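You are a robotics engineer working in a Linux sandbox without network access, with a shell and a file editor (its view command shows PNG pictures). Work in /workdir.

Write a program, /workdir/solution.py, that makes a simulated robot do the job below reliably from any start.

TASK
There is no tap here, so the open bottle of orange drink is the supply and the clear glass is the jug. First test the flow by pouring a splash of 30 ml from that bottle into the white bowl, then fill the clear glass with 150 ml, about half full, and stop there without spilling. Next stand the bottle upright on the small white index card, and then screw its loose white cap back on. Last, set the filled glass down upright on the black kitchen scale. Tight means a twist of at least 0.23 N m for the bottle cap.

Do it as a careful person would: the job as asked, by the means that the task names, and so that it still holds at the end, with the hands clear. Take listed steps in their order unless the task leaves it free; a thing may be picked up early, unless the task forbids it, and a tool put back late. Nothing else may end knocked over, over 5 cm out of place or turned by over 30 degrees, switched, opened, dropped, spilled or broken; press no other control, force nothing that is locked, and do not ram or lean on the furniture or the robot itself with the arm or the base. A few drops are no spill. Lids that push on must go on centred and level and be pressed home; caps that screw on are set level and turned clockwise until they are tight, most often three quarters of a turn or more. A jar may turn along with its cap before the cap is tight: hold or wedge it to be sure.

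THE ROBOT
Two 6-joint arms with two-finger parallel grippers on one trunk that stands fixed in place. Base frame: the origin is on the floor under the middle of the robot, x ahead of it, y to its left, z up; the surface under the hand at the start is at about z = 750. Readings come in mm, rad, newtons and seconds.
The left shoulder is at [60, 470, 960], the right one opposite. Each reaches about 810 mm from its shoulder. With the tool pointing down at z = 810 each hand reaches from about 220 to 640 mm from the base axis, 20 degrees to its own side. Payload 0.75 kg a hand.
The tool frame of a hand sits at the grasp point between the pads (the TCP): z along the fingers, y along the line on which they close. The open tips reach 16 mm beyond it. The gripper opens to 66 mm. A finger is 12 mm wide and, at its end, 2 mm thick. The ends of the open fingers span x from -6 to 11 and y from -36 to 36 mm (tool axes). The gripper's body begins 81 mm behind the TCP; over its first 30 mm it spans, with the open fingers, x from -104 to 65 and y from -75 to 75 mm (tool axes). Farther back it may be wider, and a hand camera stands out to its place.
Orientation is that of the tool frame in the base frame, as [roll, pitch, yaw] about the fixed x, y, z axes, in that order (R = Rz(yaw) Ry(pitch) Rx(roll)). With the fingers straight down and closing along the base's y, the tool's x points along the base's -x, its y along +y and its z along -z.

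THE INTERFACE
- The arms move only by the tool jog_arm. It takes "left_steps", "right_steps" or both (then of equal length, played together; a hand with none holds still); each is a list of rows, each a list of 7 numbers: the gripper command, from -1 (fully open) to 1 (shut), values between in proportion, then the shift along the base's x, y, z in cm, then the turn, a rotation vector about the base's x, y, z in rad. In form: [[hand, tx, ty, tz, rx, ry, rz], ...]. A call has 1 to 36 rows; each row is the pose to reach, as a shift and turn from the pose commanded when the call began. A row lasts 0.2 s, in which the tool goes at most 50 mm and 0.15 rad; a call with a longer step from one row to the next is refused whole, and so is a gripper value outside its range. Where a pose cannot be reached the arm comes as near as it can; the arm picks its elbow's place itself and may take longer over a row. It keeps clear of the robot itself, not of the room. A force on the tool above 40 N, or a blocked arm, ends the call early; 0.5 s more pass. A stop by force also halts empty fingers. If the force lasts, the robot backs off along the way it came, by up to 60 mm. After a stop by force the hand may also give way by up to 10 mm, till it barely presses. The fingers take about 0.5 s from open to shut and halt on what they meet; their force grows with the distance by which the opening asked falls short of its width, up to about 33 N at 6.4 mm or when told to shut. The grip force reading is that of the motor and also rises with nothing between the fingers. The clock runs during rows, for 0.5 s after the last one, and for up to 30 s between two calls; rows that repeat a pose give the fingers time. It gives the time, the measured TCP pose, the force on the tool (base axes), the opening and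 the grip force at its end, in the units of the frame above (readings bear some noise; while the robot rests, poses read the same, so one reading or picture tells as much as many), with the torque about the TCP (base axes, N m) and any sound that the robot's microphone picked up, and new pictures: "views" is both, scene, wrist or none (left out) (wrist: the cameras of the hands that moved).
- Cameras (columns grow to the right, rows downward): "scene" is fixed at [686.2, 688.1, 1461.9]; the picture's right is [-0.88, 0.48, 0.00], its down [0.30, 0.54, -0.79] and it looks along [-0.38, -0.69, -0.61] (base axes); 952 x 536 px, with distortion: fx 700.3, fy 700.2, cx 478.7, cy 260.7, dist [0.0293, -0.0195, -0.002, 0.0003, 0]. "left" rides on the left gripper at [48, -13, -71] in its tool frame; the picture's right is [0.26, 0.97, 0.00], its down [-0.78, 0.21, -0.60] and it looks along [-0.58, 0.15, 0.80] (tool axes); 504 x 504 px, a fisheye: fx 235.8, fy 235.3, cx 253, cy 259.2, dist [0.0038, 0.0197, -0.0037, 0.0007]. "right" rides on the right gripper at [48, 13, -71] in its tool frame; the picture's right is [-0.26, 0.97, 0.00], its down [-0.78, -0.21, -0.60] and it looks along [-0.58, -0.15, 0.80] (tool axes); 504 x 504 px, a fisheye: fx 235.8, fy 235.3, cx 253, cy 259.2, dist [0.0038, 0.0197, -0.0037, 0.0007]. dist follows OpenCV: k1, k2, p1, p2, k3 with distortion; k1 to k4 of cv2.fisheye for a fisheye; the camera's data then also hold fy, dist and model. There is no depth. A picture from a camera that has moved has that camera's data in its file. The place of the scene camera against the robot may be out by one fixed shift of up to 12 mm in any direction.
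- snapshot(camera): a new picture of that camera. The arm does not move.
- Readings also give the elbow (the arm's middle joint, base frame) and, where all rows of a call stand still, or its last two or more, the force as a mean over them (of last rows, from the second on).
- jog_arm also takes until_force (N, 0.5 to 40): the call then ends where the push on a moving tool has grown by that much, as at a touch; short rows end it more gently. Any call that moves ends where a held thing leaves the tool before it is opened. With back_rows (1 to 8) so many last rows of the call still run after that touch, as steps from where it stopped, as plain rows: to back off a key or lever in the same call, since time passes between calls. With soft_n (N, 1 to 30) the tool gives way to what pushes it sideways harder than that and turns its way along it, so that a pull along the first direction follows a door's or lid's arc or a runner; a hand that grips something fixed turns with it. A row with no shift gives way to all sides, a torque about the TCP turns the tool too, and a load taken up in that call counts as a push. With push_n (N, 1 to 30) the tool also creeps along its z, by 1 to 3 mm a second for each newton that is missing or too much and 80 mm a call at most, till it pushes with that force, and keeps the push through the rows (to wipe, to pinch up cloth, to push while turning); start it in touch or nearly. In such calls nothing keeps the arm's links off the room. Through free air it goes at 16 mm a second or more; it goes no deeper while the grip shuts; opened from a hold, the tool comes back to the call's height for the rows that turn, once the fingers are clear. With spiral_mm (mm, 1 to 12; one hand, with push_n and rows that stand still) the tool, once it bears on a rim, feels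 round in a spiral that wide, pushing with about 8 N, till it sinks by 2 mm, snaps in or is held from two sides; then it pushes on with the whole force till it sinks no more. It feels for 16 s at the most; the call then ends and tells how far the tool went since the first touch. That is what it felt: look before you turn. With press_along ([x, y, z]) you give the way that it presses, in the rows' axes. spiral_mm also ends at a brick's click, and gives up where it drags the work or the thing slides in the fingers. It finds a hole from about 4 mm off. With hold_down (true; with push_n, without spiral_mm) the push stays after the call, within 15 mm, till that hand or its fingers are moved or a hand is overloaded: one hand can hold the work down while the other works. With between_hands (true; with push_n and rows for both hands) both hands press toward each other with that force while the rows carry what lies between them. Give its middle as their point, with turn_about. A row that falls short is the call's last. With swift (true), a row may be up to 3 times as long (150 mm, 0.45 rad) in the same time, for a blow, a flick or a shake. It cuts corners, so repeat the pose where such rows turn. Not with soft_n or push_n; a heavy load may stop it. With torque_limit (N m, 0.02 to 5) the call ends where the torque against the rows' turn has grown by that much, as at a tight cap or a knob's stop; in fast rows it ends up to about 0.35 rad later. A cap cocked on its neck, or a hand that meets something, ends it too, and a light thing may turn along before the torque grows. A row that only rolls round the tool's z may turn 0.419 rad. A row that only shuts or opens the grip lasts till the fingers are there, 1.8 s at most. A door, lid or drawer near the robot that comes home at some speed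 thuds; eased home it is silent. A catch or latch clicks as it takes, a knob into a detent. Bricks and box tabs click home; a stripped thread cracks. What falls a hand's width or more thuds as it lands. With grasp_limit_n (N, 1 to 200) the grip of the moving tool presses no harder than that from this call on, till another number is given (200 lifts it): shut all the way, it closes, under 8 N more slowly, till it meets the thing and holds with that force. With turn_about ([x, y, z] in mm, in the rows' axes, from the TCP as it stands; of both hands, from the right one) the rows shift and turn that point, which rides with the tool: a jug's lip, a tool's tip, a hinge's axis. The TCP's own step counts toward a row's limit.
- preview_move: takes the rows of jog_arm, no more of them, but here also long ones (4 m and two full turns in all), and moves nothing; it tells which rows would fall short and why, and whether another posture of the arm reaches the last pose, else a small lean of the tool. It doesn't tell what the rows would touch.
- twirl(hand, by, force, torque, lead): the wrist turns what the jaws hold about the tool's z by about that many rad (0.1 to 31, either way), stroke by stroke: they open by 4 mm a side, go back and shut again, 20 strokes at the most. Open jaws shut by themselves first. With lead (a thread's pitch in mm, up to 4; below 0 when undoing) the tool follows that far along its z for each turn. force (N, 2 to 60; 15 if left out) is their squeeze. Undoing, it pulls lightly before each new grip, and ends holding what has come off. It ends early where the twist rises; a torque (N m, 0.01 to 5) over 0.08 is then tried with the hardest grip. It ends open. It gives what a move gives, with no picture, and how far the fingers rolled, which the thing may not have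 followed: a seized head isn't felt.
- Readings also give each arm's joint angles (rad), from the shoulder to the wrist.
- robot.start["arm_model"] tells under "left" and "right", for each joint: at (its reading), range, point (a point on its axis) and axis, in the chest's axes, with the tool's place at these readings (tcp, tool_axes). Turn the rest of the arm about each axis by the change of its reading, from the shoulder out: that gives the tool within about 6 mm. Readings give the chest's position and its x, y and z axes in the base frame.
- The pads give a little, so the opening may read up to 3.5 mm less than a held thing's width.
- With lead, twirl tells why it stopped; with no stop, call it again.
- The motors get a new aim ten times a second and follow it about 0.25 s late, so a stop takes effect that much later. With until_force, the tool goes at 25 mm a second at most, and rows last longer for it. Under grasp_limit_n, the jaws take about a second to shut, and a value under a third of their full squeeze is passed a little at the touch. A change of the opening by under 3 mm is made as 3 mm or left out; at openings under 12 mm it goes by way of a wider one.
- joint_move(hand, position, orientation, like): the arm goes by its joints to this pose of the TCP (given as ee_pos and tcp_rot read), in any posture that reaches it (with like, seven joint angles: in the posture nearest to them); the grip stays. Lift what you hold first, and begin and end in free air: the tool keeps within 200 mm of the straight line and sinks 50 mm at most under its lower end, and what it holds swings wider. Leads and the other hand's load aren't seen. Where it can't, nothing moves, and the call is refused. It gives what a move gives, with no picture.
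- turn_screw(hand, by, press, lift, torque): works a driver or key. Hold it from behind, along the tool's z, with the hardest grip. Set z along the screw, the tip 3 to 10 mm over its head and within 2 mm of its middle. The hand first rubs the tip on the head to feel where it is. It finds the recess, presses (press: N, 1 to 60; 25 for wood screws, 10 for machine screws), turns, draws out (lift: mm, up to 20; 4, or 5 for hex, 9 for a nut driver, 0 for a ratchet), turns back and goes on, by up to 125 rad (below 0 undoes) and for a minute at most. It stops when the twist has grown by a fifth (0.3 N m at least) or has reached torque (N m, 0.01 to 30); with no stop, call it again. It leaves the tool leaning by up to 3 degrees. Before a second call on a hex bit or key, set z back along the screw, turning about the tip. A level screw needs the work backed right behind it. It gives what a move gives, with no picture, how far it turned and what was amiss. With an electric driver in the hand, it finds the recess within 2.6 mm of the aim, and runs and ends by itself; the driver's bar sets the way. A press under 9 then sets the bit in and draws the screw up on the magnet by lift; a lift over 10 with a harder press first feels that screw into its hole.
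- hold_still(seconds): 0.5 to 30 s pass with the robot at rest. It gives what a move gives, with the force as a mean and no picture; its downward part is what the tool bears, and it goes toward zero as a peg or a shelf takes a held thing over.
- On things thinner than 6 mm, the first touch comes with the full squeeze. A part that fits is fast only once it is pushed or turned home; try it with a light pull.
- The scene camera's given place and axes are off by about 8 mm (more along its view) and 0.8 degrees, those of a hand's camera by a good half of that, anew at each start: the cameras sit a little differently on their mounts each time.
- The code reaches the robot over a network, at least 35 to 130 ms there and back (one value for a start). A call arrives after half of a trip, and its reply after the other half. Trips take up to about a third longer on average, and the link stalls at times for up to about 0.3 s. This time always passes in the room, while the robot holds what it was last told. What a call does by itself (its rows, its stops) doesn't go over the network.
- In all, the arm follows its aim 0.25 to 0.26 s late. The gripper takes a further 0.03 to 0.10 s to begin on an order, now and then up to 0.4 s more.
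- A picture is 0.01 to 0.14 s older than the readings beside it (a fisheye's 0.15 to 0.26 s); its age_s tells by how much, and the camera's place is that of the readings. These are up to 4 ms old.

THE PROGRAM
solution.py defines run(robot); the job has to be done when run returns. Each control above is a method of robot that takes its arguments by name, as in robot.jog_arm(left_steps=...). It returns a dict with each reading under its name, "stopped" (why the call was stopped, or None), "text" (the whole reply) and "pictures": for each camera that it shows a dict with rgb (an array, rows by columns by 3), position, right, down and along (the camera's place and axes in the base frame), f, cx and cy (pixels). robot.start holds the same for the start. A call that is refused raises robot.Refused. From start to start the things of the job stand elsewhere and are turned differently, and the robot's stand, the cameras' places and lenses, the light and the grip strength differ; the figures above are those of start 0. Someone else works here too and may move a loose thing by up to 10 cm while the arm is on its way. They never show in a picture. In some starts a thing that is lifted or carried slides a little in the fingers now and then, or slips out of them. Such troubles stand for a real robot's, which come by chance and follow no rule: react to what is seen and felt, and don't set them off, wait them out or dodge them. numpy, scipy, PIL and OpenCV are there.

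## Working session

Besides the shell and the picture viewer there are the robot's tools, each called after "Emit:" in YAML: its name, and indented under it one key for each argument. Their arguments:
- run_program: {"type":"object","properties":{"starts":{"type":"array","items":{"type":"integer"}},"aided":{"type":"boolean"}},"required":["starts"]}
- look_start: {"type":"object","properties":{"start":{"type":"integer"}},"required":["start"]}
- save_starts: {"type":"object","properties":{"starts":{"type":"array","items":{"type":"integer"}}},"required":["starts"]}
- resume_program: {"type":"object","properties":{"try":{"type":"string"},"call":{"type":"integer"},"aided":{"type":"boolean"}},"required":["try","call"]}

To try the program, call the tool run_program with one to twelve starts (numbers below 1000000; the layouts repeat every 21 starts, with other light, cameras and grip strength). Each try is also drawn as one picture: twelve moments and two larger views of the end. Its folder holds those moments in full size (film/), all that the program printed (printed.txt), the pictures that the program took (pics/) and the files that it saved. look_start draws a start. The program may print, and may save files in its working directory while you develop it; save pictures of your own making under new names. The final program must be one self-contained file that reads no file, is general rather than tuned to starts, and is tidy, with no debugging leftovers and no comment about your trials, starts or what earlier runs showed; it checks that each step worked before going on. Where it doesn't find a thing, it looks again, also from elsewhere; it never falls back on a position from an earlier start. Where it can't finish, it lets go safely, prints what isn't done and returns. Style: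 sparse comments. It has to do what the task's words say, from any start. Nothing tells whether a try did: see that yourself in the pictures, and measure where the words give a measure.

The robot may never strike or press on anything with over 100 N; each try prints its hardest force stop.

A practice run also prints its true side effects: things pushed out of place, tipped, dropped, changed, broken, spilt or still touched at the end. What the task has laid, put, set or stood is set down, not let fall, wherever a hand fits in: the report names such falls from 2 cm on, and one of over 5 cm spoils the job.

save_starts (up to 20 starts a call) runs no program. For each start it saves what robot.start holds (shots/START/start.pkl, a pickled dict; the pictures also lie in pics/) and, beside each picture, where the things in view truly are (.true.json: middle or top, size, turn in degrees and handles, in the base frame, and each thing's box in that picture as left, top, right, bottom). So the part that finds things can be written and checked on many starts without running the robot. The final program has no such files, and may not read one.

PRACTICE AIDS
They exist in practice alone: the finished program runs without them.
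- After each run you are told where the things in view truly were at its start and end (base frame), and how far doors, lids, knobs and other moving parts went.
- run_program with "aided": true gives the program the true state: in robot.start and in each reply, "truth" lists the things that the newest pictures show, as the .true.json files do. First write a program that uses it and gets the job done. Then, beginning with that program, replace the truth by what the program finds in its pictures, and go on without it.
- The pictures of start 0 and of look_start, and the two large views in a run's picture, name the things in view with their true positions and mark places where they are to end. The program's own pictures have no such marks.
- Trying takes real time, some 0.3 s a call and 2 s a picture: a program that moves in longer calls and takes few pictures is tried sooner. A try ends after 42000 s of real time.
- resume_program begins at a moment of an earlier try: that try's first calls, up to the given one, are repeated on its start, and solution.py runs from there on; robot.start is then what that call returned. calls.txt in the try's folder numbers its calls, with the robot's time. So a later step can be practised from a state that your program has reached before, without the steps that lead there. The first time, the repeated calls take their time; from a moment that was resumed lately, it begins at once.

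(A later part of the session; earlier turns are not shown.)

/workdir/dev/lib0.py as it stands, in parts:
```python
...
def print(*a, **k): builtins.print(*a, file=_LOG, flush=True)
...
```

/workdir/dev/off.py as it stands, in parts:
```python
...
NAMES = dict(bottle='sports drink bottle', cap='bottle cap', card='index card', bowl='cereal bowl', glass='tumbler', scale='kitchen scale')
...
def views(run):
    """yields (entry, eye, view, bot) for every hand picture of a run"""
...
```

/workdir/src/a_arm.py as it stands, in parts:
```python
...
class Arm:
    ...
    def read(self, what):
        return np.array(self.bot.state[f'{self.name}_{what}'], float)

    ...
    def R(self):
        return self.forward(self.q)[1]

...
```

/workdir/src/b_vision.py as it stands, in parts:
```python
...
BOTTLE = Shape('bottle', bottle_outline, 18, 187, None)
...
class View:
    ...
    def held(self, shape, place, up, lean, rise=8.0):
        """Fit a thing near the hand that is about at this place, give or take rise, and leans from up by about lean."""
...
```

```bash
cd /workdir && for s in 1 11; do echo == $s; grep -a "TRIAL\|neck_under\|relaxed\|SEATED\|ring-cap\|held seat_cap neck" runs/024_start$s/log.txt | cut -c1-150 | head -32; done
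```

```text
== 1
TRIAL (4, 0)
  held seat_cap neck 0.82 at [14.3 -4.1 64. ] axis [ -6.2   0.  -57. ]
  held seat_cap neck 0.75 at [11.2 -0.9 44.6] axis [ -5.9   0.  -57. ]
  ring-cap [ -0.7  -1.3 -38.9] true [ -1.   -1.  -40.5]
  relaxed z 962.11 true [ 0.  -1.7] cap[481,-198,955]y-120t0 bottle[481,-198,854]y80t0
  held seat_cap neck 0.6 at [ 6.8 -0.4 41.1] axis [-12.6   0.5 -55.9]
  neck_under moved [ 6.  -0.6] miss [ 3.7 -0.2] true [ 0.  -1.7] z 960.18 cap[481,-198,955]y-120t0 bottle[481,-198,854]y80t0
  relaxed z 961.21 true [-4.3 -2.2] cap[489,-194,956]y-120t3 bottle[485,-196,855]y81t2
  relaxed z 970.15 true [ 1.  -1.3] cap[482,-197,965]y-120t1 bottle[483,-197,854]y81t0
  held seat_cap neck 0.43 at [12.7 -2.9 39.1] axis [-12.5   0.1 -55.9]
  neck_under moved [0.  0.1] miss [ 3.3 -1.3] true [ 1.  -1.3] z 970.79 cap[482,-197,965]y-120t1 bottle[483,-197,854]y81t0
  relaxed z 973.16 true [-2.3 -2.8] cap[488,-194,967]y-119t6 bottle[486,-196,855]y82t2
  relaxed z 971.89 true [-4.1 -1.9] cap[487,-197,966]y-120t1 bottle[483,-198,854]y82t0
  held seat_cap neck 0.49 at [17.3 -1.5 37.6] axis [-12.    0.3 -56. ]
  neck_under moved [-5.  -0.7] miss [-5.4 -1.6] true [-3.1 -2. ] z 972.4 cap[486,-197,966]y-120t1 bottle[483,-198,854]y82t0
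  relaxed z 973.92 true [-5.1 -2.4] cap[488,-197,967]y-120t6 bottle[483,-198,854]y82t0
  relaxed z 971.45 true [ 0.2 -0.7] cap[482,-199,965]y-120t3 bottle[482,-198,854]y82t0
  held seat_cap neck 0.47 at [ 9.1  2.6 40.1] axis [-12.3   0.4 -56. ]
  neck_under moved [3.5 2.8] miss [2.9 2.7] true [ 0.2 -0.7] z 970.83 cap[482,-199,965]y-120t3 bottle[482,-198,854]y82t0
  relaxed z 972.71 true [-4.1 -1.8] cap[490,-194,967]y-119t8 bottle[486,-195,855]y82t3
  relaxed z 971.98 true [ 1.5 -4.7] cap[479,-195,966]y-119t2 bottle[481,-198,854]y82t1
  held seat_cap neck 0.42 at [ 4.3  3.8 39.8] axis [-11.9   0.2 -56.1]
  neck_under moved [0. 0.] miss [ 5.1 -2.3] true [ 1.5 -4.7] z 973.22 cap[479,-195,966]y-119t2 bottle[481,-198,854]y82t1
  relaxed z 975.73 true [-0.7 -5. ] cap[486,-191,968]y-119t7 bottle[486,-195,855]y82t1
  relaxed z 972.75 true [ 1.  -1.4] cap[483,-196,966]y-119t2 bottle[484,-196,854]y82t0
  held seat_cap neck 0.46 at [13.4 -2.5 38. ] axis [-12.1   0.1 -56. ]
  neck_under moved [-2.1 -2.9] miss [-1.  -2.5] true [ 1.  -1.4] z 972.57 cap[483,-196,966]y-119t2 bottle[484,-196,854]y82t0
  relaxed z 973.28 true [-1.2 -1.9] cap[487,-194,967]y-119t6 bottle[486,-195,855]y82t1
  relaxed z 972.7 true [-1.6  0.8] cap[484,-199,966]y-120t1 bottle[482,-197,854]y82t1
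  held seat_cap neck 0.48 at [15.1 -0.1 36.7] axis [-11.6   0.3 -56.1]
  neck_under moved [-2.2  0. ] miss [-2.7 -0.3] true [-1.6  0.8] z 973.69 cap[484,-199,966]y-120t1 bottle[482,-197,854]y82t1
  relaxed z 974.52 true [-3.8 -0. ] cap[486,-198,967]y-119t5 bottle[482,-197,855]y82t1
== 11
TRIAL (4, 0)
  held seat_cap neck 1.0 at [33.9  3.3 53.6] axis [-30.3   0.1 -48.6]
  held seat_cap neck 0.89 at [24.8 -0.4 45.3] axis [-30.3   0.1 -48.6]
  ring-cap [  1.3  -0.5 -44. ] true [  0.   -2.  -45.5]
  relaxed z 965.26 true [-1.  -4.2] cap[551,-166,962]y-129t7 bottle[550,-167,855]y-179t1
  held seat_cap neck 0.78 at [16.2 -1.  37.6] axis [-35.    0.7 -45.4]
  neck_under moved [ 5.8 -1.2] miss [ 5.4 -0.7] true [-1.  -4.2] z 965.26 cap[551,-166,962]y-129t7 bottle[550,-167,855]y-179t1
  relaxed z 960.73 true [-4.  -3.2] cap[557,-163,957]y-128t1 bottle[553,-165,855]y-179t3
  relaxed z 965.29 true [-4.1 -5.4] cap[554,-165,963]y-128t5 bottle[550,-168,856]y-179t3
  held seat_cap neck 0.69 at [17.1 -0.7 37. ] axis [-34.9   0.3 -45.4]
  neck_under moved [3.  0.8] miss [ 5.7 -0.8] true [-4.1 -5.4] z 965.18 cap[554,-165,963]y-128t5 bottle[550,-168,856]y-179t3
  relaxed z 961.07 true [-7.1 -5.7] cap[562,-160,957]y-128t1 bottle[555,-165,856]y-179t5
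  relaxed z 968.26 true [-10.1  -5.1] cap[561,-164,965]y-128t3 bottle[551,-167,856]y180t4
  held seat_cap neck 0.81 at [24.2 -0.7 32.9] axis [-35.1   0.4 -45.3]
  neck_under moved [0.5 0.5] miss [-3.  -0.5] true [-10.1  -5.1] z 967.27 cap[561,-164,965]y-128t3 bottle[551,-167,856]y180t4
  relaxed z 966.77 true [-17.1  -5.7] cap[568,-163,964]y-128t8 bottle[551,-168,856]y180t4
  relaxed z 967.27 true [-8.  -5.7] cap[558,-165,965]y-128t3 bottle[550,-168,856]y180t4
  held seat_cap neck 0.81 at [21.1 -0.3 34.3] axis [-34.6   0.6 -45.6]
  neck_under moved [-0.6  0.6] miss [ 1.8 -0.2] true [-8.  -5.7] z 968.03 cap[558,-165,965]y-128t3 bottle[550,-168,856]y180t4
  relaxed z 968.47 true [-12.1  -7.6] cap[566,-160,964]y-128t9 bottle[554,-165,857]y180t7
  relaxed z 968.3 true [-8.1 -6.8] cap[556,-165,965]y-128t4 bottle[548,-170,856]y178t3
  held seat_cap neck 0.87 at [22.3 -3.  33.4] axis [-34.7   0.2 -45.6]
  neck_under moved [-3.2 -3.4] miss [ 0.7 -3.1] true [-8.1 -6.8] z 968.29 cap[556,-165,965]y-128t4 bottle[548,-170,856]y178t3
  relaxed z 967.57 true [-17.1  -4.5] cap[565,-166,964]y-128t9 bottle[548,-170,855]y178t3
  relaxed z 967.22 true [-9.  -3.6] cap[557,-168,965]y-128t4 bottle[548,-170,856]y178t3
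  held seat_cap neck 0.87 at [23.2 -0.1 32.4] axis [-35.1   0.1 -45.3]
  neck_under moved [ 0.2 -0.8] miss [-0.1 -0.3] true [-9.  -3.6] z 967.39 cap[557,-168,965]y-128t4 bottle[548,-170,856]y178t3
  relaxed z 967.73 true [-18.1  -4.4] cap[566,-167,964]y-128t9 bottle[548,-170,855]y178t3
  relaxed z 967.76 true [-13.   -1.4] cap[561,-170,965]y-128t4 bottle[548,-170,856]y178t3
  held seat_cap neck 0.88 at [26.   1.2 30.1] axis [-34.9   0.1 -45.4]
  neck_under moved [0.  0.3] miss [-3.4  0.9] true [-13.   -1.4] z 967.95 cap[561,-170,965]y-128t4 bottle[548,-170,856]y178t3
  relaxed z 967.49 true [-19.  -3.] cap[568,-167,964]y-128t9 bottle[549,-169,856]y178t3
```

```bash
cd /workdir && for r in runs/023_start* runs/022_start*; do echo -n "${r##*/}: "; grep -a "ring-cap\|off_neck\|Slid seat\|Lost tighten" $r/log.txt | awk '{ if ($1=="ring-cap") printf "R "; else if ($1=="off_neck") printf "o "; else printf "FAIL " }'; echo; done; grep -ah "ring-cap" runs/023_start*/log.txt runs/024_start*/log.txt | python3 -c "
import sys,re,numpy as np
E=[]
for l in sys.stdin:
    a,b=[np.array(x.split(),float) for x in re.findall(r'\[(.*?)\]',l)]; E.append(a-b)
E=np.array(E); print(len(E),E.mean(0),E.std(0)); print(np.round(E[:,:2]).astype(int).tolist())"
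```

```text
023_start0: R 
023_start1: R o o o o o o 
023_start12: R o o o o o o 
023_start19: R o o o 
023_start2: R o 
023_start25: R o o o 
023_start36: R o o o o o 
023_start4: R o 
023_start41: 
023_start45: 
023_start7: R o o o o o FAIL 
023_start9: 
022_start0: R o o o o o 
022_start1: R o o o FAIL R o 
022_start11: R o o o o o o o o o o o o FAIL R o o 
022_start12: R o 
022_start19: 
022_start2: 
022_start25: 
022_start36: 
022_start41: R o o o o o o o 
022_start45: 
022_start7: 
022_start9: 
53 [-0.0245283   0.35471698  2.98490566] [3.69149485 1.32431058 4.89695309]
[[-3, 0], [0, 2], [1, 2], [2, 2], [1, 0], [4, 0], [1, 0], [3, 0], [5, -1], [3, 1], [2, -1], [0, 0], [-1, -1], [-1, 1], [0, 0], [-6, -2], [-8, -3], [-6, -1], [-17, 0], [1, 2], [5, 1], [6, 2], [6, 0], [-1, -1], [-2, 0], [-1, 0], [-2, 1], [-2, 1], [-1, 4], [-2, 1], [-2, 2], [-2, 3], [-2, 4], [2, 0], [3, -2], [2, -1], [2, -1], [2, -2], [-3, -1], [0, 2], [-2, 2], [3, 0], [1, 0], [1, 0], [0, 1], [-1, 1], [4, -2], [-1, -2], [0, 1], [2, 1], [1, 2], [0, 1], [0, 0]]
```

```bash
cd /workdir && for s in 2 19 7 25; do echo "== $s"; grep -an "TROUBLE\|STOP" runs/024_start$s/log.txt | head -3 | cut -c1-80; done; echo; grep -a -B12 -m1 "TROUBLE" runs/024_start2/log.txt | cut -c1-170; echo; grep -a -B14 -m1 "STOP 479" runs/024_start19/log.txt | cut -c1-170; echo;  grep -a -B14 -m1 "TROUBLE Trouble survey" runs/024_start7/log.txt | cut -c1-170
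```

```text
== 2
78:TROUBLE Trouble seat_cap the right hand cannot reach [481.0, -50.0, 1024.0]
79:TROUBLE Trouble hands_off the right hand cannot reach [481.0, -50.0, 1064.0]
== 19
179:STOP 479.9 cap_bottle stopped in row 5 (right hand): the force on the tool p
182:STOP 487.3 survey stopped in row 3 (left hand): the held thing left the tool
183:TROUBLE Lost survey the right hand lost what it held
== 7
163:TROUBLE Slid seat_cap the cap did not go onto the neck
169:TROUBLE Trouble survey the bottle was not found
== 25
12:STOP 39.7 hoist_bottle stopped in row 13 (left hand): the force on the tool p
13:STOP 42.2 hoist_bottle stopped in row 5 (left hand): the force on the tool pa
178:TROUBLE Slid seat_cap the cap did not go onto the neck

set_opening[0]  244.6 r [377.7 -81.5 771.8] F [-8, -12, 5] Tz 0.07 g 39.5 bottle[493,-173,854]y19t0 cap[380,-89,758]y-90t0
  held take_cap cap 0.86 at [6.1 0.2 5. ] axis [-14.9   0.2 -55.3]
  find hold_bottle bottle 0.86 [ 503.8 -172.6  943.9] up [-1.   2.1] d 8.66
  find hold_bottle bottle 0.86 [ 502.8 -172.6  946.7] up [-0.8  2.2] d 0.96
stretch[]  283.2 l [ 495.6 -165.   922.5] F [-15, 22, 8] Tz 0.1 g 66.0 bottle[493,-173,854]y19t0 cap[447,-433,1091]y-124t14
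  find hold_bottle bottle 0.78 [ 502.2 -171.4  948.2] up [-0.8  2.2] d 1.4
stretch[]  285.0 l [ 497.6 -164.7  927.7] F [-4, 4, -6] Tz -0.08 g 66.0 bottle[493,-173,854]y19t0 cap[447,-433,1091]y-124t14
  find hold_bottle bottle 0.79 [ 501.6 -173.1  947.2] up [0.1 2.2] d 1.8
set_opening[0]  287.2 l [ 498.3 -164.6  930.9] F [1, 1, -1] Tz 0.1 g 49.7 bottle[495,-171,854]y19t0 cap[447,-433,1091]y-124t14
TRIAL (4, 0)
  find seat_cap bottle 0.61 [495.5 -34.7 928.6] up [1.2 3. ] d 123.14
  find seat_cap bottle 0.84 [ 497.4 -168.9  934.9] up [-1.9  1.1] d 134.17
TROUBLE Trouble seat_cap the right hand cannot reach [481.0, -50.0, 1024.0]

  held seat_cap cap 0.88 at [3.4 0.3 5.7] axis [-11.3  -0.3 -56.2]
  held seat_cap neck 0.82 at [10.5 -1.8 57.1] axis [-11.3  -0.  -56.2]
  held seat_cap cap 0.89 at [3.4 0.3 5.6] axis [-11.4  -0.1 -56.1]
  held seat_cap neck 0.82 at [12.7  1.2 48.1] axis [-11.5  -0.  -56.1]
  ring-cap [ -0.9   0.7 -43.5] true [  1.   -3.  -47.5]
  relaxed z 972.88 true [ 4.8 -1.6] cap[479,-148,964]y-129t5 bottle[484,-148,855]y-15t2
lower[953, 3] True 469.6 r [ 473.4 -142.3  979.3] F [-4, -4, -4] Tz -0.03 g 39.8 bottle[484,-148,855]y-15t2 cap[479,-148,964]y-129t5
  held seat_cap cap 0.91 at [3.4 0.3 5.6] axis [-11.4  -0.2 -56.2]
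  held seat_cap cap 0.91 at [3.4 0.3 5.7] axis [-11.3  -0.2 -56.2]
  held seat_cap cap 0.91 at [3.4 0.3 5.6] axis [-11.4  -0.3 -56.2]
  held seat_cap neck 0.6 at [ 4.5  1.3 39.5] axis [-15.7   0.5 -55.1]
  neck_under moved [ 3.1 -0.3] miss [7.2 1.2] true [ 4.8 -1.6] z 972.88 cap[479,-148,964]y-129t5 bottle[484,-148,855]y-15t2
  relaxed z 964.12 true [-0.8 -2.6] cap[487,-143,956]y-129t2 bottle[487,-146,855]y-15t2
SEATED (1, -2) 23 cap[487,-143,956]y-129t2 bottle[487,-146,855]y-15t2
STOP 479.9 cap_bottle stopped in row 5 (right hand): the force on the tool passed its limit at 40 N (the readings are from after the

  relaxed z 968.46 true [-2.7  8.9] cap[539,-136,964]y-99t6 bottle[535,-134,854]y27t0
lower[945, 3] True 470.4 r [ 530.7 -129.3  977.1] F [0, 0, -2] Tz 0.02 g 39.7 bottle[535,-134,854]y27t0 cap[539,-136,964]y-99t6
  held seat_cap cap 0.79 at [3.8 3.5 8.4] axis [-45.3  -0.9 -35. ]
  held seat_cap cap 0.85 at [ 3.1 -2.2  9.5] axis [-45.3  -0.1 -35.1]
  held seat_cap cap 0.81 at [3.4 3.8 9. ] axis [-45.4  -0.8 -35. ]
  held seat_cap neck 0.54 at [24.9  1.7 33.8] axis [-41.8   1.3 -39.2]
  neck_under moved [-2.7  0.5] miss [ 5.5 -1.6] true [-2.7  8.9] z 968.54 cap[539,-136,964]y-99t6 bottle[535,-134,854]y27t0
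  relaxed z 968.0 true [-8.5  7.1] cap[547,-129,963]y-98t10 bottle[539,-132,855]y28t2
TROUBLE Slid seat_cap the cap did not go onto the neck
NOT SEATED (-4, 0) cap[548,-127,978]y-98t10 bottle[535,-134,854]y27t0
TRIAL (0, 2)
  find seat_cap bottle 0.56 [ 523.7 -134.7  944.3] up [-3.8  0.5] d 21.07
  find survey bottle 0.61 [547.8  61.7 928.7] up [-2.3  2.7] d 251.49
  find survey bottle 0.65 [ 547.5 -135.6  937.9] up [-0.7  3.4] d 121.03
TROUBLE Trouble survey the bottle was not found
```

```bash
cd /workdir && cat dev/trace2.py; cat dev/t62.py | head -30; head -60 runs/024_start8/log.txt | cut -c1-170
```

```text
# usage: trace2.py run hand first last [thing]
exec(open('/workdir/dev/off.py').read())
run,h=sys.argv[1:3]; f=Fake.__new__(Fake); f.start=pickle.load(open(f'/workdir/runs/{run}/start.pkl','rb')); b=Bot(f); a=getattr(b,h); C=calls(run)
np.set_printoptions(precision=1)
for i,e in list(enumerate(C))[int(sys.argv[3]):int(sys.argv[4]) or None]:
    b.state.update(e)
    if e['control']=='snapshot': continue
    t=[e['truth'].get(NAMES[n]) for n in sys.argv[5:]]
    print(i,e['tag'][:8],'%.1f'%e['t'],a.p,'r%.0f'%a.reach(a.p,a.R),'q',(1000*a.q[1:3]).round().astype(int),'F',a.read('ft_force').round().astype(int),'T',(100*a.read('wrist_torque')).round().astype(int),'g',a.opening,e[h+'_grip_force'],(e['stopped'] or '')[:60],*[f"{[int(v) for v in x['centre']]} y{x['yaw']:.0f} t{x.get('tilt')}" for x in t if x])
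# all slip-outs / slides with the time the thing had been in the hand
exec(open('/workdir/dev/off.py').read())
import os
runs=sorted([r.split('/')[-1] for r in glob.glob('/workdir/runs/0*') if int(r.split('/')[-1][:3])>=15 and os.path.exists(r+'/calls.pkl')],key=lambda s:(int(s.split('start')[-1]),s))
for run in runs:
    C=calls(run); out=[]; tot=0; G=[]
    for h in ('left','right'):
        t0=None; last=None
        for i,e in enumerate(C):
            b=e['truth'].get(NAMES['bottle']); g=e[h+'_grip_width']; gf=e[h+'_grip_force']
            p=np.array(e[h+'_ee_pos'])
            holding=28<g<40 and gf>12 and b and np.linalg.norm(p-np.array(b['centre']))<130
            if holding and t0 is None: t0=e['t']
            if holding: G.append(gf)
            st=e['stopped'] or ''
            if t0 is not None and not holding and e['control']!='snapshot':
                tot+=e['t']-t0
                if g<10: out.append(f"{h[0]} OUT t{e['t']:.0f} after {e['t']-t0:.0f}s tag {e['tag'][:8]} tilt {last['truth'][NAMES['bottle']].get('tilt')} z{last['truth'][NAMES['bottle']]['centre'][2]:.0f} g{last[h+'_grip_width']} -> t{b.get('tilt')}")
                t0=None
            last=e
    print(run,'held %.0f s'%tot,'grip %.0f'%(np.median(G) if G else 0),*out,sep=' | ')
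  find survey bottle 0.82 [493.9 -97.5 935.3] up [-1.4  0.7] d 333.66
  find survey bowl 0.93 [388.4 312.1 820.4] up [-0.3 -0.9] d 92.06
  find survey glass 0.68 [492.3  28.2 846. ] up [0.3 1.3] d 211.21
  find survey glass 0.91 [499.7  -3.  836.8] up [0.1 2.9] d 97.38
  find take_bottle bottle 0.79 [504.6 -97.4 929.2] up [-1.6 -1.7] d 10.65
  find take_bottle bottle 0.8 [503.8 -92.7 936.9] up [ 0.3 -0.7] d 4.74
  find take_bottle bottle 0.77 [504.5 -93.6 936.4] up [-0.2  0.4] d 1.08
set_opening[0]  34.0 l [497.8 -90.  940. ] F [-10, 16, 7] Tz -0.07 g 35.3 bottle[500,-95,852]y-2t0
  held take_bottle bottle 0.79 at [-3.7  0.8  8.3] axis [57.1  0.8 -4.3]
pick_up[42]  37.5 l [ 507.5 -106.9  988.6] F [-1, 3, -12] Tz 0.09 g 35.0 bottle[510,-111,899]y-2t0
  held take_bottle bottle 0.76 at [-3.7  0.6  7.6] axis [57.2  0.1 -4. ]
stretch[]  48.2 l [ 291.8   -7.3 1058.5] F [-2, -4, 0] Tz 0.06 g 35.0 bottle[293,-11,970]y26t2
hoist[1060]  48.2 l [ 291.8   -7.3 1058.5] F [-2, -4, 0] Tz 0.06 g 35.0 bottle[293,-11,970]y26t2
  held hoist_bottle bottle 0.8 at [-4.7  0.7  9.2] axis [57.1  0.8 -4.2]
  held pour bottle 0.83 at [-5.2  0.9  9.7] axis [57.1 -0.2 -4.3]
STOP 58.3 pour stopped in row 20 (left hand): the held thing left the tool; the commanded pose is now the measured one
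TROUBLE Lost pour the left hand lost what it held
set_opening[66]  61.9 l [348.7 372.6 980.4] F [-1, 3, 4] Tz 0.01 g 66.0 bottle[361,480,852]y18t0
  find survey bottle 0.61 [563.   83.5 944. ] up [-0.4 -0.1] d 204.64
  find survey bottle 0.59 [539.6   5.2 926.1] up [1.9 1.8] d 196.81
  find survey bottle 0.5 [623.5 209.6 921.3] up [ 3.  -2.2] d 232.92
  find survey bottle 0.57 [599.8 220.3 921.9] up [2.2 0.2] d 254.84
  find survey bottle 0.51 [560.8 -53.  930.3] up [ 0.7 -3.6] d 311.8
  find survey bottle 0.67 [366.7 478.5 929.7] up [ 2.  -0.4] d 117.06
  find take_bottle bottle 0.85 [363.9 485.8 933.4] up [ 0.2 -1. ] d 7.87
  find take_bottle bottle 0.83 [362.6 487.8 938.3] up [ 0.6 -0.6] d 2.43
  find take_bottle bottle 0.82 [361.8 485.6 939.2] up [ 0.6 -0.1] d 2.41
set_opening[0]  120.6 l [354.7 481.2 942.4] F [1, 0, -9] Tz -0.0 g 35.0 bottle[362,479,852]y18t0
  held take_bottle bottle 0.79 at [-3.8  0.8  9.2] axis [57.2 -0.7 -3.7]
pick_up[42]  123.2 l [354.1 481.9 983.7] F [1, 0, -20] Tz 0.0 g 35.0 bottle[362,480,894]y18t0
  held take_bottle bottle 0.77 at [-4.2  0.5  9.7] axis [57.1  2.4 -4.5]
hoist[1060]  126.7 l [ 351.2  484.6 1059.5] F [3, -4, -16] Tz -0.03 g 35.0 bottle[358,484,971]y19t0
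  held hoist_bottle bottle 0.76 at [-4.   0.8  9.3] axis [57.   1.7 -5.1]
  held pour bottle 0.76 at [-3.9  0.8  9.4] axis [57.   2.  -4.9]
  find pour bowl 0.64 [387.5 326.4 818. ] up [0.  0.1] d 14.27
  find pour bowl 0.69 [387.  324.5 818.8] up [-0.2 -0.2] d 1.97
  find over bowl 0.67 [388.  324.  818.8] up [-0.2 -0.1] d 1.09
  gauge B 74 140.3 ml 0.0 tilt 69.41 68 g 35.0 wall 227
  gauge B 76 144.2 ml 0.0 tilt 69.47 68 g 35.0 wall 233
DRY bowl point [-3.9  0.8  9.4] axis [57.1  0.  -4.9] g 35.0 q [ 1.   0.3  2.6 -1.8  1.5 -1.5] bottle[355,424,909]y4t68 bowl[391,320,784]y-108t0
  held pour bottle 0.69 at [-5.2  0.8 10. ] axis [56.6  1.2 -8.9]
STOP 160.2 pour stopped in row 2 (left hand): the held thing left the tool; the commanded pose is now the measured one
TROUBLE Lost pour the left hand lost what it held
set_opening[66]  163.8 l [478.7  81.3 974.3] F [0, 0, 2] Tz 0.03 g 65.7 bottle[534,184,852]y-41t0
  find survey bottle 0.44 [597.  283.  939.7] up [-1.6  1.2] d 193.17
  find survey bottle 0.83 [533.  180.8 934.9] up [-0.7  0.1] d 114.18
  find take_bottle bottle 0.66 [543.9 185.8 930.5] up [ 0.6 -1.4] d 12.0
  find take_bottle bottle 0.73 [538.6 189.2 936.5] up [ 1.4 -1.3] d 6.34
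  find take_bottle bottle 0.7 [536.4 188.9 938.2] up [-0.5 -0.9] d 2.22
set_opening[0]  202.6 l [526.8 188.4 941.7] F [9, -10, -5] Tz -0.17 g 35.3 bottle[533,184,852]y-42t0
  held take_bottle bottle 0.67 at [-3.3  0.8  9.3] axis [57.1  1.3 -4. ]
pick_up[42]  205.2 l [527.2 187.6 983.1] F [1, -2, -16] Tz 0.03 g 35.3 bottle[534,183,894]y-42t0
  held take_bottle bottle 0.79 at [-4.2  0.8 10.2] axis [57.1  1.5 -4.7]
hoist[1060]  208.7 l [ 525.1  189.8 1060.2] F [1, -1, -16] Tz 0.05 g 35.3 bottle[531,186,971]y-42t0
  held hoist_bottle bottle 0.77 at [-4.5  1.1 10.4] axis [57.1  1.7 -4.2]
  held pour bottle 0.77 at [-4.7  1.3 10.8] axis [57.1  1.6 -4. ]
  find pour glass 0.85 [491.6  22.8 842.5] up [-1.2  0.6] d 27.05
  find watch_glass glass 0.89 [482.6  21.4 832.6] up [0.6 1.4] d 9.04
STOP 227.9 watch_glass stopped in row 3 (left hand): the held thing left the tool; the commanded pose is now the measured one
lower[805, 10] False 237.5 r [444.6 -63.1 792.6] F [-8, -7, 8] Tz -0.02 g 66.0 bottle[461,84,795]y-47t83
```

View /workdir/runs/024_start8/film.png

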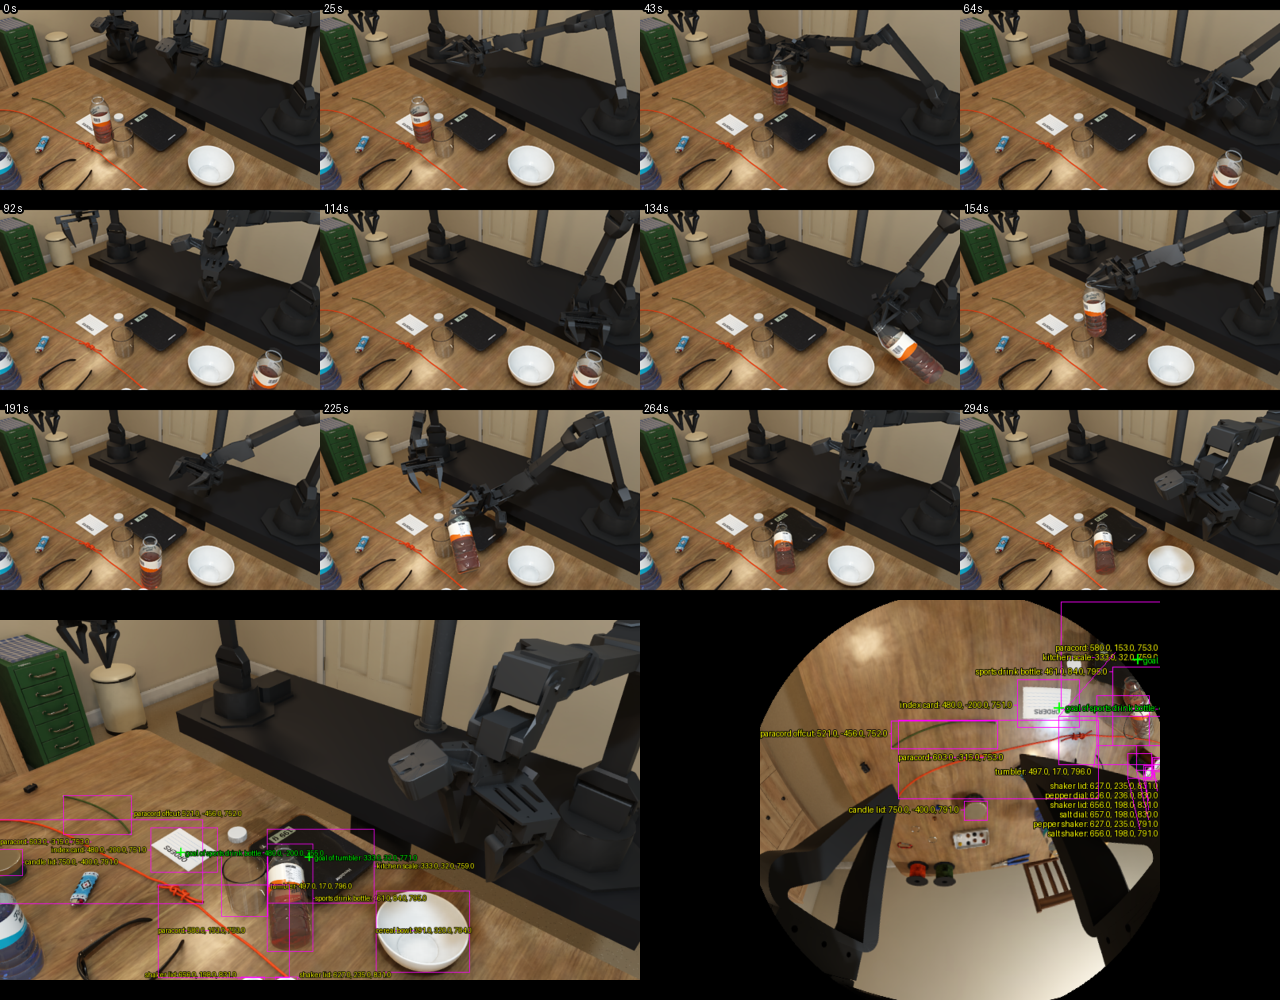

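```bash
cd /workdir && timeout 550 python3 dev/t62.py > tmp/t62.txt; grep OUT tmp/t62.txt | cut -c1-420; echo; grep -v OUT tmp/t62.txt | awk -F'|' '{split($1,a,"start"); gsub(/[^0-9]/,"",$2); T[a[2]+0]+=$2} END {for (k in T) printf "%s:%s ", k, T[k]}'
```

```text
015_start3 | held 20 s | grip 27 | r OUT t92 after 2s tag take_bot tilt 0 z852 g35.2 -> t0
017_start7 | held 14 s | grip 33 | l OUT t37 after 14s tag put_bott tilt 1 z983 g31.0 -> t87
019_start7 | held 24 s | grip 32 | r OUT t108 after 3s tag take_bot tilt 1 z852 g34.7 -> t0 | r OUT t140 after 3s tag take_bot tilt 0 z852 g35.6 -> t0
022_start7 | held 70 s | grip 33 | l OUT t33 after 3s tag take_bot tilt 0 z852 g36.0 -> t0 | l OUT t121 after 68s tag pour tilt 59 z910 g34.7 -> t32
023_start7 | held 178 s | grip 33 | r OUT t181 after 3s tag take_bot tilt 0 z852 g37.8 -> t0
024_start8 | held 89 s | grip 22 | l OUT t58 after 24s tag pour tilt 1 z991 g35.0 -> t1 | l OUT t160 after 40s tag pour tilt 59 z924 g35.6 -> t2 | l OUT t228 after 25s tag watch_gl tilt 61 z926 g35.6 -> t83
021_start32 | held 323 s | grip 33 | l OUT t354 after 2s tag weigh tilt 0 z870 g35.1 -> t0
021_start36 | held 273 s | grip 31 | l OUT t70 after 2s tag weigh tilt 0 z870 g37.1 -> t0 | l OUT t190 after 2s tag weigh tilt 3 z871 g35.0 -> t0 | l OUT t334 after 2s tag weigh tilt 0 z871 g34.6 -> t0
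023_start41 | held 48 s | grip 31 | l OUT t81 after 48s tag watch_gl tilt 64 z947 g34.8 -> t89
020_start45 | held 50 s | grip 20 | l OUT t80 after 18s tag pour tilt 0 z972 g34.6 -> t0
022_start45 | held 34 s | grip 23 | l OUT t61 after 34s tag pour tilt 51 z895 g36.0 -> t8
023_start45 | held 110 s | grip 23 | l OUT t101 after 7s tag hoist_bo tilt 0 z906 g34.6 -> t0 | l OUT t119 after 3s tag take_bot tilt 0 z852 g36.0 -> t0 | l OUT t190 after 16s tag pour tilt 2 z991 g34.6 -> t0 | l OUT t254 after 3s tag take_bot tilt 0 z852 g36.0 -> t0 | l OUT t286 after 15s tag pour tilt 2 z984 g34.6 -> t0
020_start46 | held 39 s | grip 27 | l OUT t74 after 2s tag weigh tilt 0 z870 g35.8 -> t0
020_start49 | held 138 s | grip 33 | r OUT t198 after 3s tag take_bot tilt 0 z852 g34.6 -> t0
021_start49 | held 321 s | grip 30 | l OUT t182 after 2s tag weigh tilt 0 z870 g34.6 -> t0
020_start54 | held 151 s | grip 33 | l OUT t420 after 17s tag tighten_ tilt 0 z854 g35.9 -> t3

0:377 1:1498 2:289 3:59 4:396 7:317 9:570 11:1037 12:1067 19:377 20:296 22:94 24:100 25:1037 32:35 33:120 36:343 41:715 43:210 45:30 54:31 56:307 
```

```bash
cd /workdir; python3 dev/trace2.py 024_start8 left 22 34 bottle | cut -c1-200
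```

```text
22 hoist_bo 45.0 [ 292.8  -27.  1192.2] r569 q [569 897] F [  2 -18  -4] T [ -4 -18 -34] g 35.0 20.3  [292, -29, 1103] y26 t3
23 hoist_bo 48.2 [ 291.8   -7.3 1058.5] r506 q [ 569 1361] F [-2 -4  0] T [ 8 11 37] g 35.0 20.4  [293, -11, 970] y26 t2
26 pour 53.2 [ 348.9  371.2 1079.3] r206 q [-527 2646] F [  5 -13  -7] T [-4 -1 39] g 35.0 20.6  [354, 368, 991] y30 t1
27 pour 58.3 [348.7 372.5 980.1] r168 q [ -31 2779] F [-1  0 -2] T [  4 -36   0] g 0.0 17.6 stopped in row 20 (left hand): the held thing left the tool; [361, 478, 852] y18 t1
28 pour 59.1 [348.7 372.4 979.9] r168 q [ -31 2779] F [ 0  1 -3] T [  2 -30   2] g 0.0 17.6  [361, 480, 852] y18 t0
29 pour 60.1 [348.7 372.4 979.9] r168 q [ -31 2779] F [-1  0 -4] T [  4 -31   3] g 0.0 17.2  [361, 480, 852] y18 t0
30 pour 61.9 [348.7 372.6 980.4] r168 q [ -31 2779] F [-1  3  4] T [ -6  35 -10] g 66.0 0.0  [361, 480, 852] y18 t0
31 pour 62.8 [348.5 369.9 980.9] r168 q [ -31 2779] F [ 2 -2 -1] T [-7  8 12] g 66.0 0.1  [361, 480, 852] y18 t0
32 pour 64.2 [ 348.2  370.9 1032.6] r181 q [-290 2733] F [ -1  -3 -13] T [  5 -35  10] g 66.0 0.0  [361, 480, 852] y18 t0
33 survey 67.0 [ 348.4  370.6 1033.4] r181 q [-291 2731] F [  1  -4 -11] T [  6 -28   9] g 66.0 0.0  [361, 480, 852] y18 t0
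```

```bash
cd /workdir && cat > dev/t67.py <<'EOF'
# opening, grip force and the bottle's seat in the hand while tilted
exec(open('/workdir/dev/off.py').read())
for run in sys.argv[1:]:
    out=[]; pt=np.array([-4.,0,9]); ax=np.array([1.,0,-.07]); lastt=None
    for e,eye,v,b in views(run):
        a=b.left; t=e['truth'].get(NAMES['bottle'])
        if eye.arm.name!='left' or not (30<a.opening<40) or e['tag'] in ('hold_bottle','take_cap'): continue
        if e['t']==lastt: continue
        lastt=e['t']
        s=v.held(BOTTLE,a.p+a.R@pt,a.R@ax,.08); P=a.R.T@(s.place-a.p); A=np.degrees(a.R.T@s.up)
        out.append(f"t{e['t']:.0f} T{t.get('tilt')}/{np.degrees(np.arccos(a.R[2,0])):.0f} g{a.opening} x{P[0]:.1f} z{P[2]:.1f} ay{A[1]:.0f} az{A[2]:.0f}"+('?' if s.score<.5 else ''))
        F=a.read('grip_force')
    print(run,'grip',F); print('   '+' | '.join(out[:22]))
EOF
timeout 560 python3 dev/t67.py 024_start8 024_start1 024_start11 024_start7 023_start45 022_start45 023_start41 024_start0
```

```text
024_start8 grip 21.3
   t34 T0/3 g35.3 x-3.9 z8.8 ay1 az-4 | t38 T0/3 g35.0 x-4.2 z8.4 ay0 az-4 | t48 T2/5 g35.0 x-5.4 z10.0 ay-0 az-4 | t121 T0/3 g35.0 x-4.0 z9.5 ay-1 az-4 | t123 T0/4 g35.0 x-3.9 z9.4 ay2 az-5 | t127 T0/4 g35.0 x-4.2 z9.6 ay2 az-5 | t135 T63/65 g34.7 x-2.3 z6.7 ay-0 az-8 | t137 T63/65 g35.0 x-3.8 z8.8 ay3 az-9 | t139 T64/65 g35.0 x-2.7 z7.5 ay4 az-8 | t140 T68/70 g35.0 x1.8 z1.3 ay4 az-3 | t144 T68/70 g35.0 x-2.3 z7.0 ay4 az-9 | t150 T4/5 g34.7 x-5.2 z10.2 ay0 az-9 | t203 T0/3 g35.3 x-3.9 z10.1 ay1 az-4 | t205 T0/4 g35.3 x-4.4 z10.5 ay2 az-5 | t209 T0/4 g35.3 x-4.4 z10.4 ay2 az-4 | t218 T61/66 g35.6 x0.7 z3.8 ay-0 az-5?
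024_start1 grip 23.5
   t34 T0/3 g35.6 x-2.6 z7.8 ay0 az-4 | t37 T1/3 g34.6 x-4.0 z7.4 ay-0 az-3 | t49 T3/4 g34.6 x-5.0 z8.5 ay-0 az-4 | t60 T63/65 g34.8 x-4.4 z7.9 ay1 az-2 | t61 T64/66 g34.8 x-4.4 z8.1 ay2 az-3 | t63 T64/66 g34.8 x-4.9 z8.6 ay3 az-3 | t65 T67/69 g34.8 x-3.9 z7.5 ay3 az-2? | t68 T67/69 g34.8 x-4.1 z7.4 ay3 az-2 | t75 T1/4 g34.6 x-4.4 z7.8 ay-0 az-3 | t84 T65/66 g34.6 x-3.2 z5.4 ay-3 az-4 | t102 T65/66 g34.6 x1.9 z3.3 ay-4 az-6 | t104 T64/66 g34.6 x-7.9 z10.8 ay-1 az-4 | t123 T1/3 g34.6 x-3.7 z7.0 ay1 az-3
024_start11 grip 24.7
   t30 T0/3 g37.7 x-1.4 z8.8 ay0 az-4 | t34 T1/4 g35.7 x-3.5 z9.7 ay0 az-4 | t42 T3/6 g35.7 x-3.7 z9.8 ay-0 az-4 | t53 T66/66 g35.7 x-3.2 z8.9 ay-0 az-4 | t55 T65/65 g35.7 x-3.1 z9.1 ay-1 az-4 | t56 T66/66 g35.7 x-2.6 z8.1 ay-1 az-3 | t58 T66/65 g35.7 x-2.9 z8.8 ay-1 az-3 | t59 T70/69 g35.7 x-3.6 z9.2 ay-2 az-4 | t63 T70/69 g35.7 x-3.7 z9.3 ay-2 az-4 | t70 T3/5 g35.7 x-3.8 z9.8 ay-1 az-3 | t78 T67/66 g35.7 x-4.5 z9.8 ay-3 az-4? | t98 T65/64 g35.7 x-4.5 z9.7 ay-3 az-4? | t100 T65/64 g35.7 x-3.2 z7.6 ay-3 az-5 | t120 T1/2 g35.7 x-3.8 z9.9 ay-1 az-4
024_start7 grip 27.5
   t31 T0/3 g36.0 x-2.7 z10.6 ay-0 az-4 | t34 T1/4 g35.0 x-4.2 z10.5 ay-1 az-4 | t37 T2/3 g35.0 x-3.8 z9.9 ay-1 az-4 | t49 T65/65 g34.7 x-4.5 z9.5 ay2 az-4 | t51 T64/65 g34.7 x-4.2 z9.3 ay2 az-4 | t53 T66/67 g34.7 x-5.1 z10.1 ay2 az-3 | t55 T69/70 g34.7 x-4.2 z9.5 ay-1 az-3 | t59 T69/70 g34.7 x-2.4 z6.4 ay4 az-4 | t65 T2/5 g34.7 x-4.2 z9.4 ay-1 az-4 | t73 T65/66 g34.7 x2.0 z4.1 ay-2 az-8? | t92 T65/65 g34.7 x1.5 z4.8 ay-1 az-7? | t96 T66/66 g34.7 x1.8 z4.3 ay-3 az-7? | t114 T1/3 g34.7 x-4.7 z9.8 ay1 az-4
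023_start45 grip 23.1
   t30 T0/5 g35.7 x-3.4 z11.9 ay3 az-5 | t33 T1/5 g35.3 x-3.8 z11.8 ay4 az-5 | t36 T1/5 g35.3 x-4.2 z12.3 ay2 az-5 | t47 T62/66 g35.3 x-3.7 z9.5 ay1 az-3 | t48 T59/63 g35.3 x-4.2 z9.8 ay0 az-4 | t51 T64/68 g35.3 x-3.4 z8.7 ay1 az-2 | t55 T64/68 g35.3 x-3.3 z8.6 ay1 az-2 | t61 T1/7 g34.6 x-6.2 z10.8 ay5 az-4 | t94 T0/4 g38.5 x0.2 z8.3 ay3 az-4 | t97 T0/5 g34.6 x-9.4 z9.0 ay1 az-5 | t116 T0/5 g36.0 x-2.5 z8.1 ay1 az-4 | t136 T0/3 g35.3 x-3.1 z7.9 ay2 az-3 | t139 T1/4 g34.6 x-4.5 z8.1 ay0 az-4 | t143 T1/4 g34.6 x-8.7 z7.8 ay-1 az-3 | t174 T0/5 g35.3 x-2.9 z8.7 ay0 az-3 | t177 T0/5 g34.6 x-4.5 z9.4 ay-0 az-5 | t180 T0/5 g34.6 x-4.3 z8.6 ay-1 az-5 | t251 T0/5 g36.0 x-2.5 z10.6 ay-0 az-3 | t270 T0/6 g35.0 x-2.7 z10.0 ay0 az-3 | t273 T0/6 g34.6 x-2.6 z9.6 ay-0 az-3 | t277 T1/7 g34.6 x-2.6 z9.7 ay-0 az-3
022_start45 grip 23.1
   t28 T0/4 g37.4 x-1.6 z8.9 ay3 az-4 | t31 T1/4 g34.6 x-4.8 z8.7 ay-0 az-4 | t38 T2/5 g34.6 x-4.3 z8.4 ay-1 az-3 | t48 T50/67 g36.0 x-4.5 z4.9 ay-0 az-4? | t50 T49/66 g36.0 x-11.2 z9.2 ay1 az-0? | t52 T48/65 g36.0 x-11.8 z9.9 ay2 az-1? | t54 T51/69 g36.0 x-10.4 z9.2 ay3 az-4? | t57 T51/69 g36.0 x-10.5 z9.4 ay3 az-5?
023_start41 grip 30.3
   t33 T0/5 g35.6 x-3.0 z9.9 ay1 az-4 | t35 T1/6 g35.2 x-3.4 z10.3 ay1 az-5 | t39 T1/6 g35.2 x-3.4 z9.8 ay1 az-5 | t49 T65/65 g35.2 x-3.7 z9.2 ay2 az-4? | t50 T66/65 g35.2 x-3.8 z9.4 ay2 az-5? | t52 T67/66 g35.2 x-4.9 z11.0 ay1 az-4? | t55 T66/66 g34.8 x-3.1 z10.1 ay3 az-6? | t56 T64/65 g34.8 x-4.2 z10.9 ay1 az-9? | t59 T68/69 g34.8 x-3.8 z10.7 ay0 az-9? | t63 T68/69 g34.8 x-3.1 z10.0 ay1 az-10? | t69 T7/6 g34.8 x-3.1 z9.8 ay-1 az-10 | t77 T64/66 g34.8 x-10.2 z10.4 ay-4 az-8?
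024_start0 grip 32.5
   t31 T0/4 g36.6 x-1.4 z8.9 ay1 az-4 | t34 T0/4 g34.8 x-2.9 z7.6 ay0 az-5 | t37 T0/4 g34.8 x-3.0 z8.1 ay0 az-5 | t48 T62/65 g34.8 x-2.6 z7.9 ay0 az-2 | t50 T62/65 g34.8 x-1.6 z6.4 ay1 az-1 | t53 T63/66 g34.8 x-2.9 z8.0 ay3 az-1 | t54 T66/69 g34.8 x-4.2 z9.2 ay4 az-3 | t58 T66/69 g34.8 x-3.6 z8.2 ay5 az-3 | t64 T2/7 g34.8 x-5.0 z10.5 ay1 az-4 | t72 T63/66 g34.8 x-1.3 z7.6 ay-2 az-2? | t91 T64/67 g34.8 x-3.0 z10.9 ay-2 az-2? | t94 T64/66 g34.8 x-1.9 z8.9 ay0 az-1 | t113 T1/3 g34.8 x-3.3 z7.8 ay-1 az-4
```

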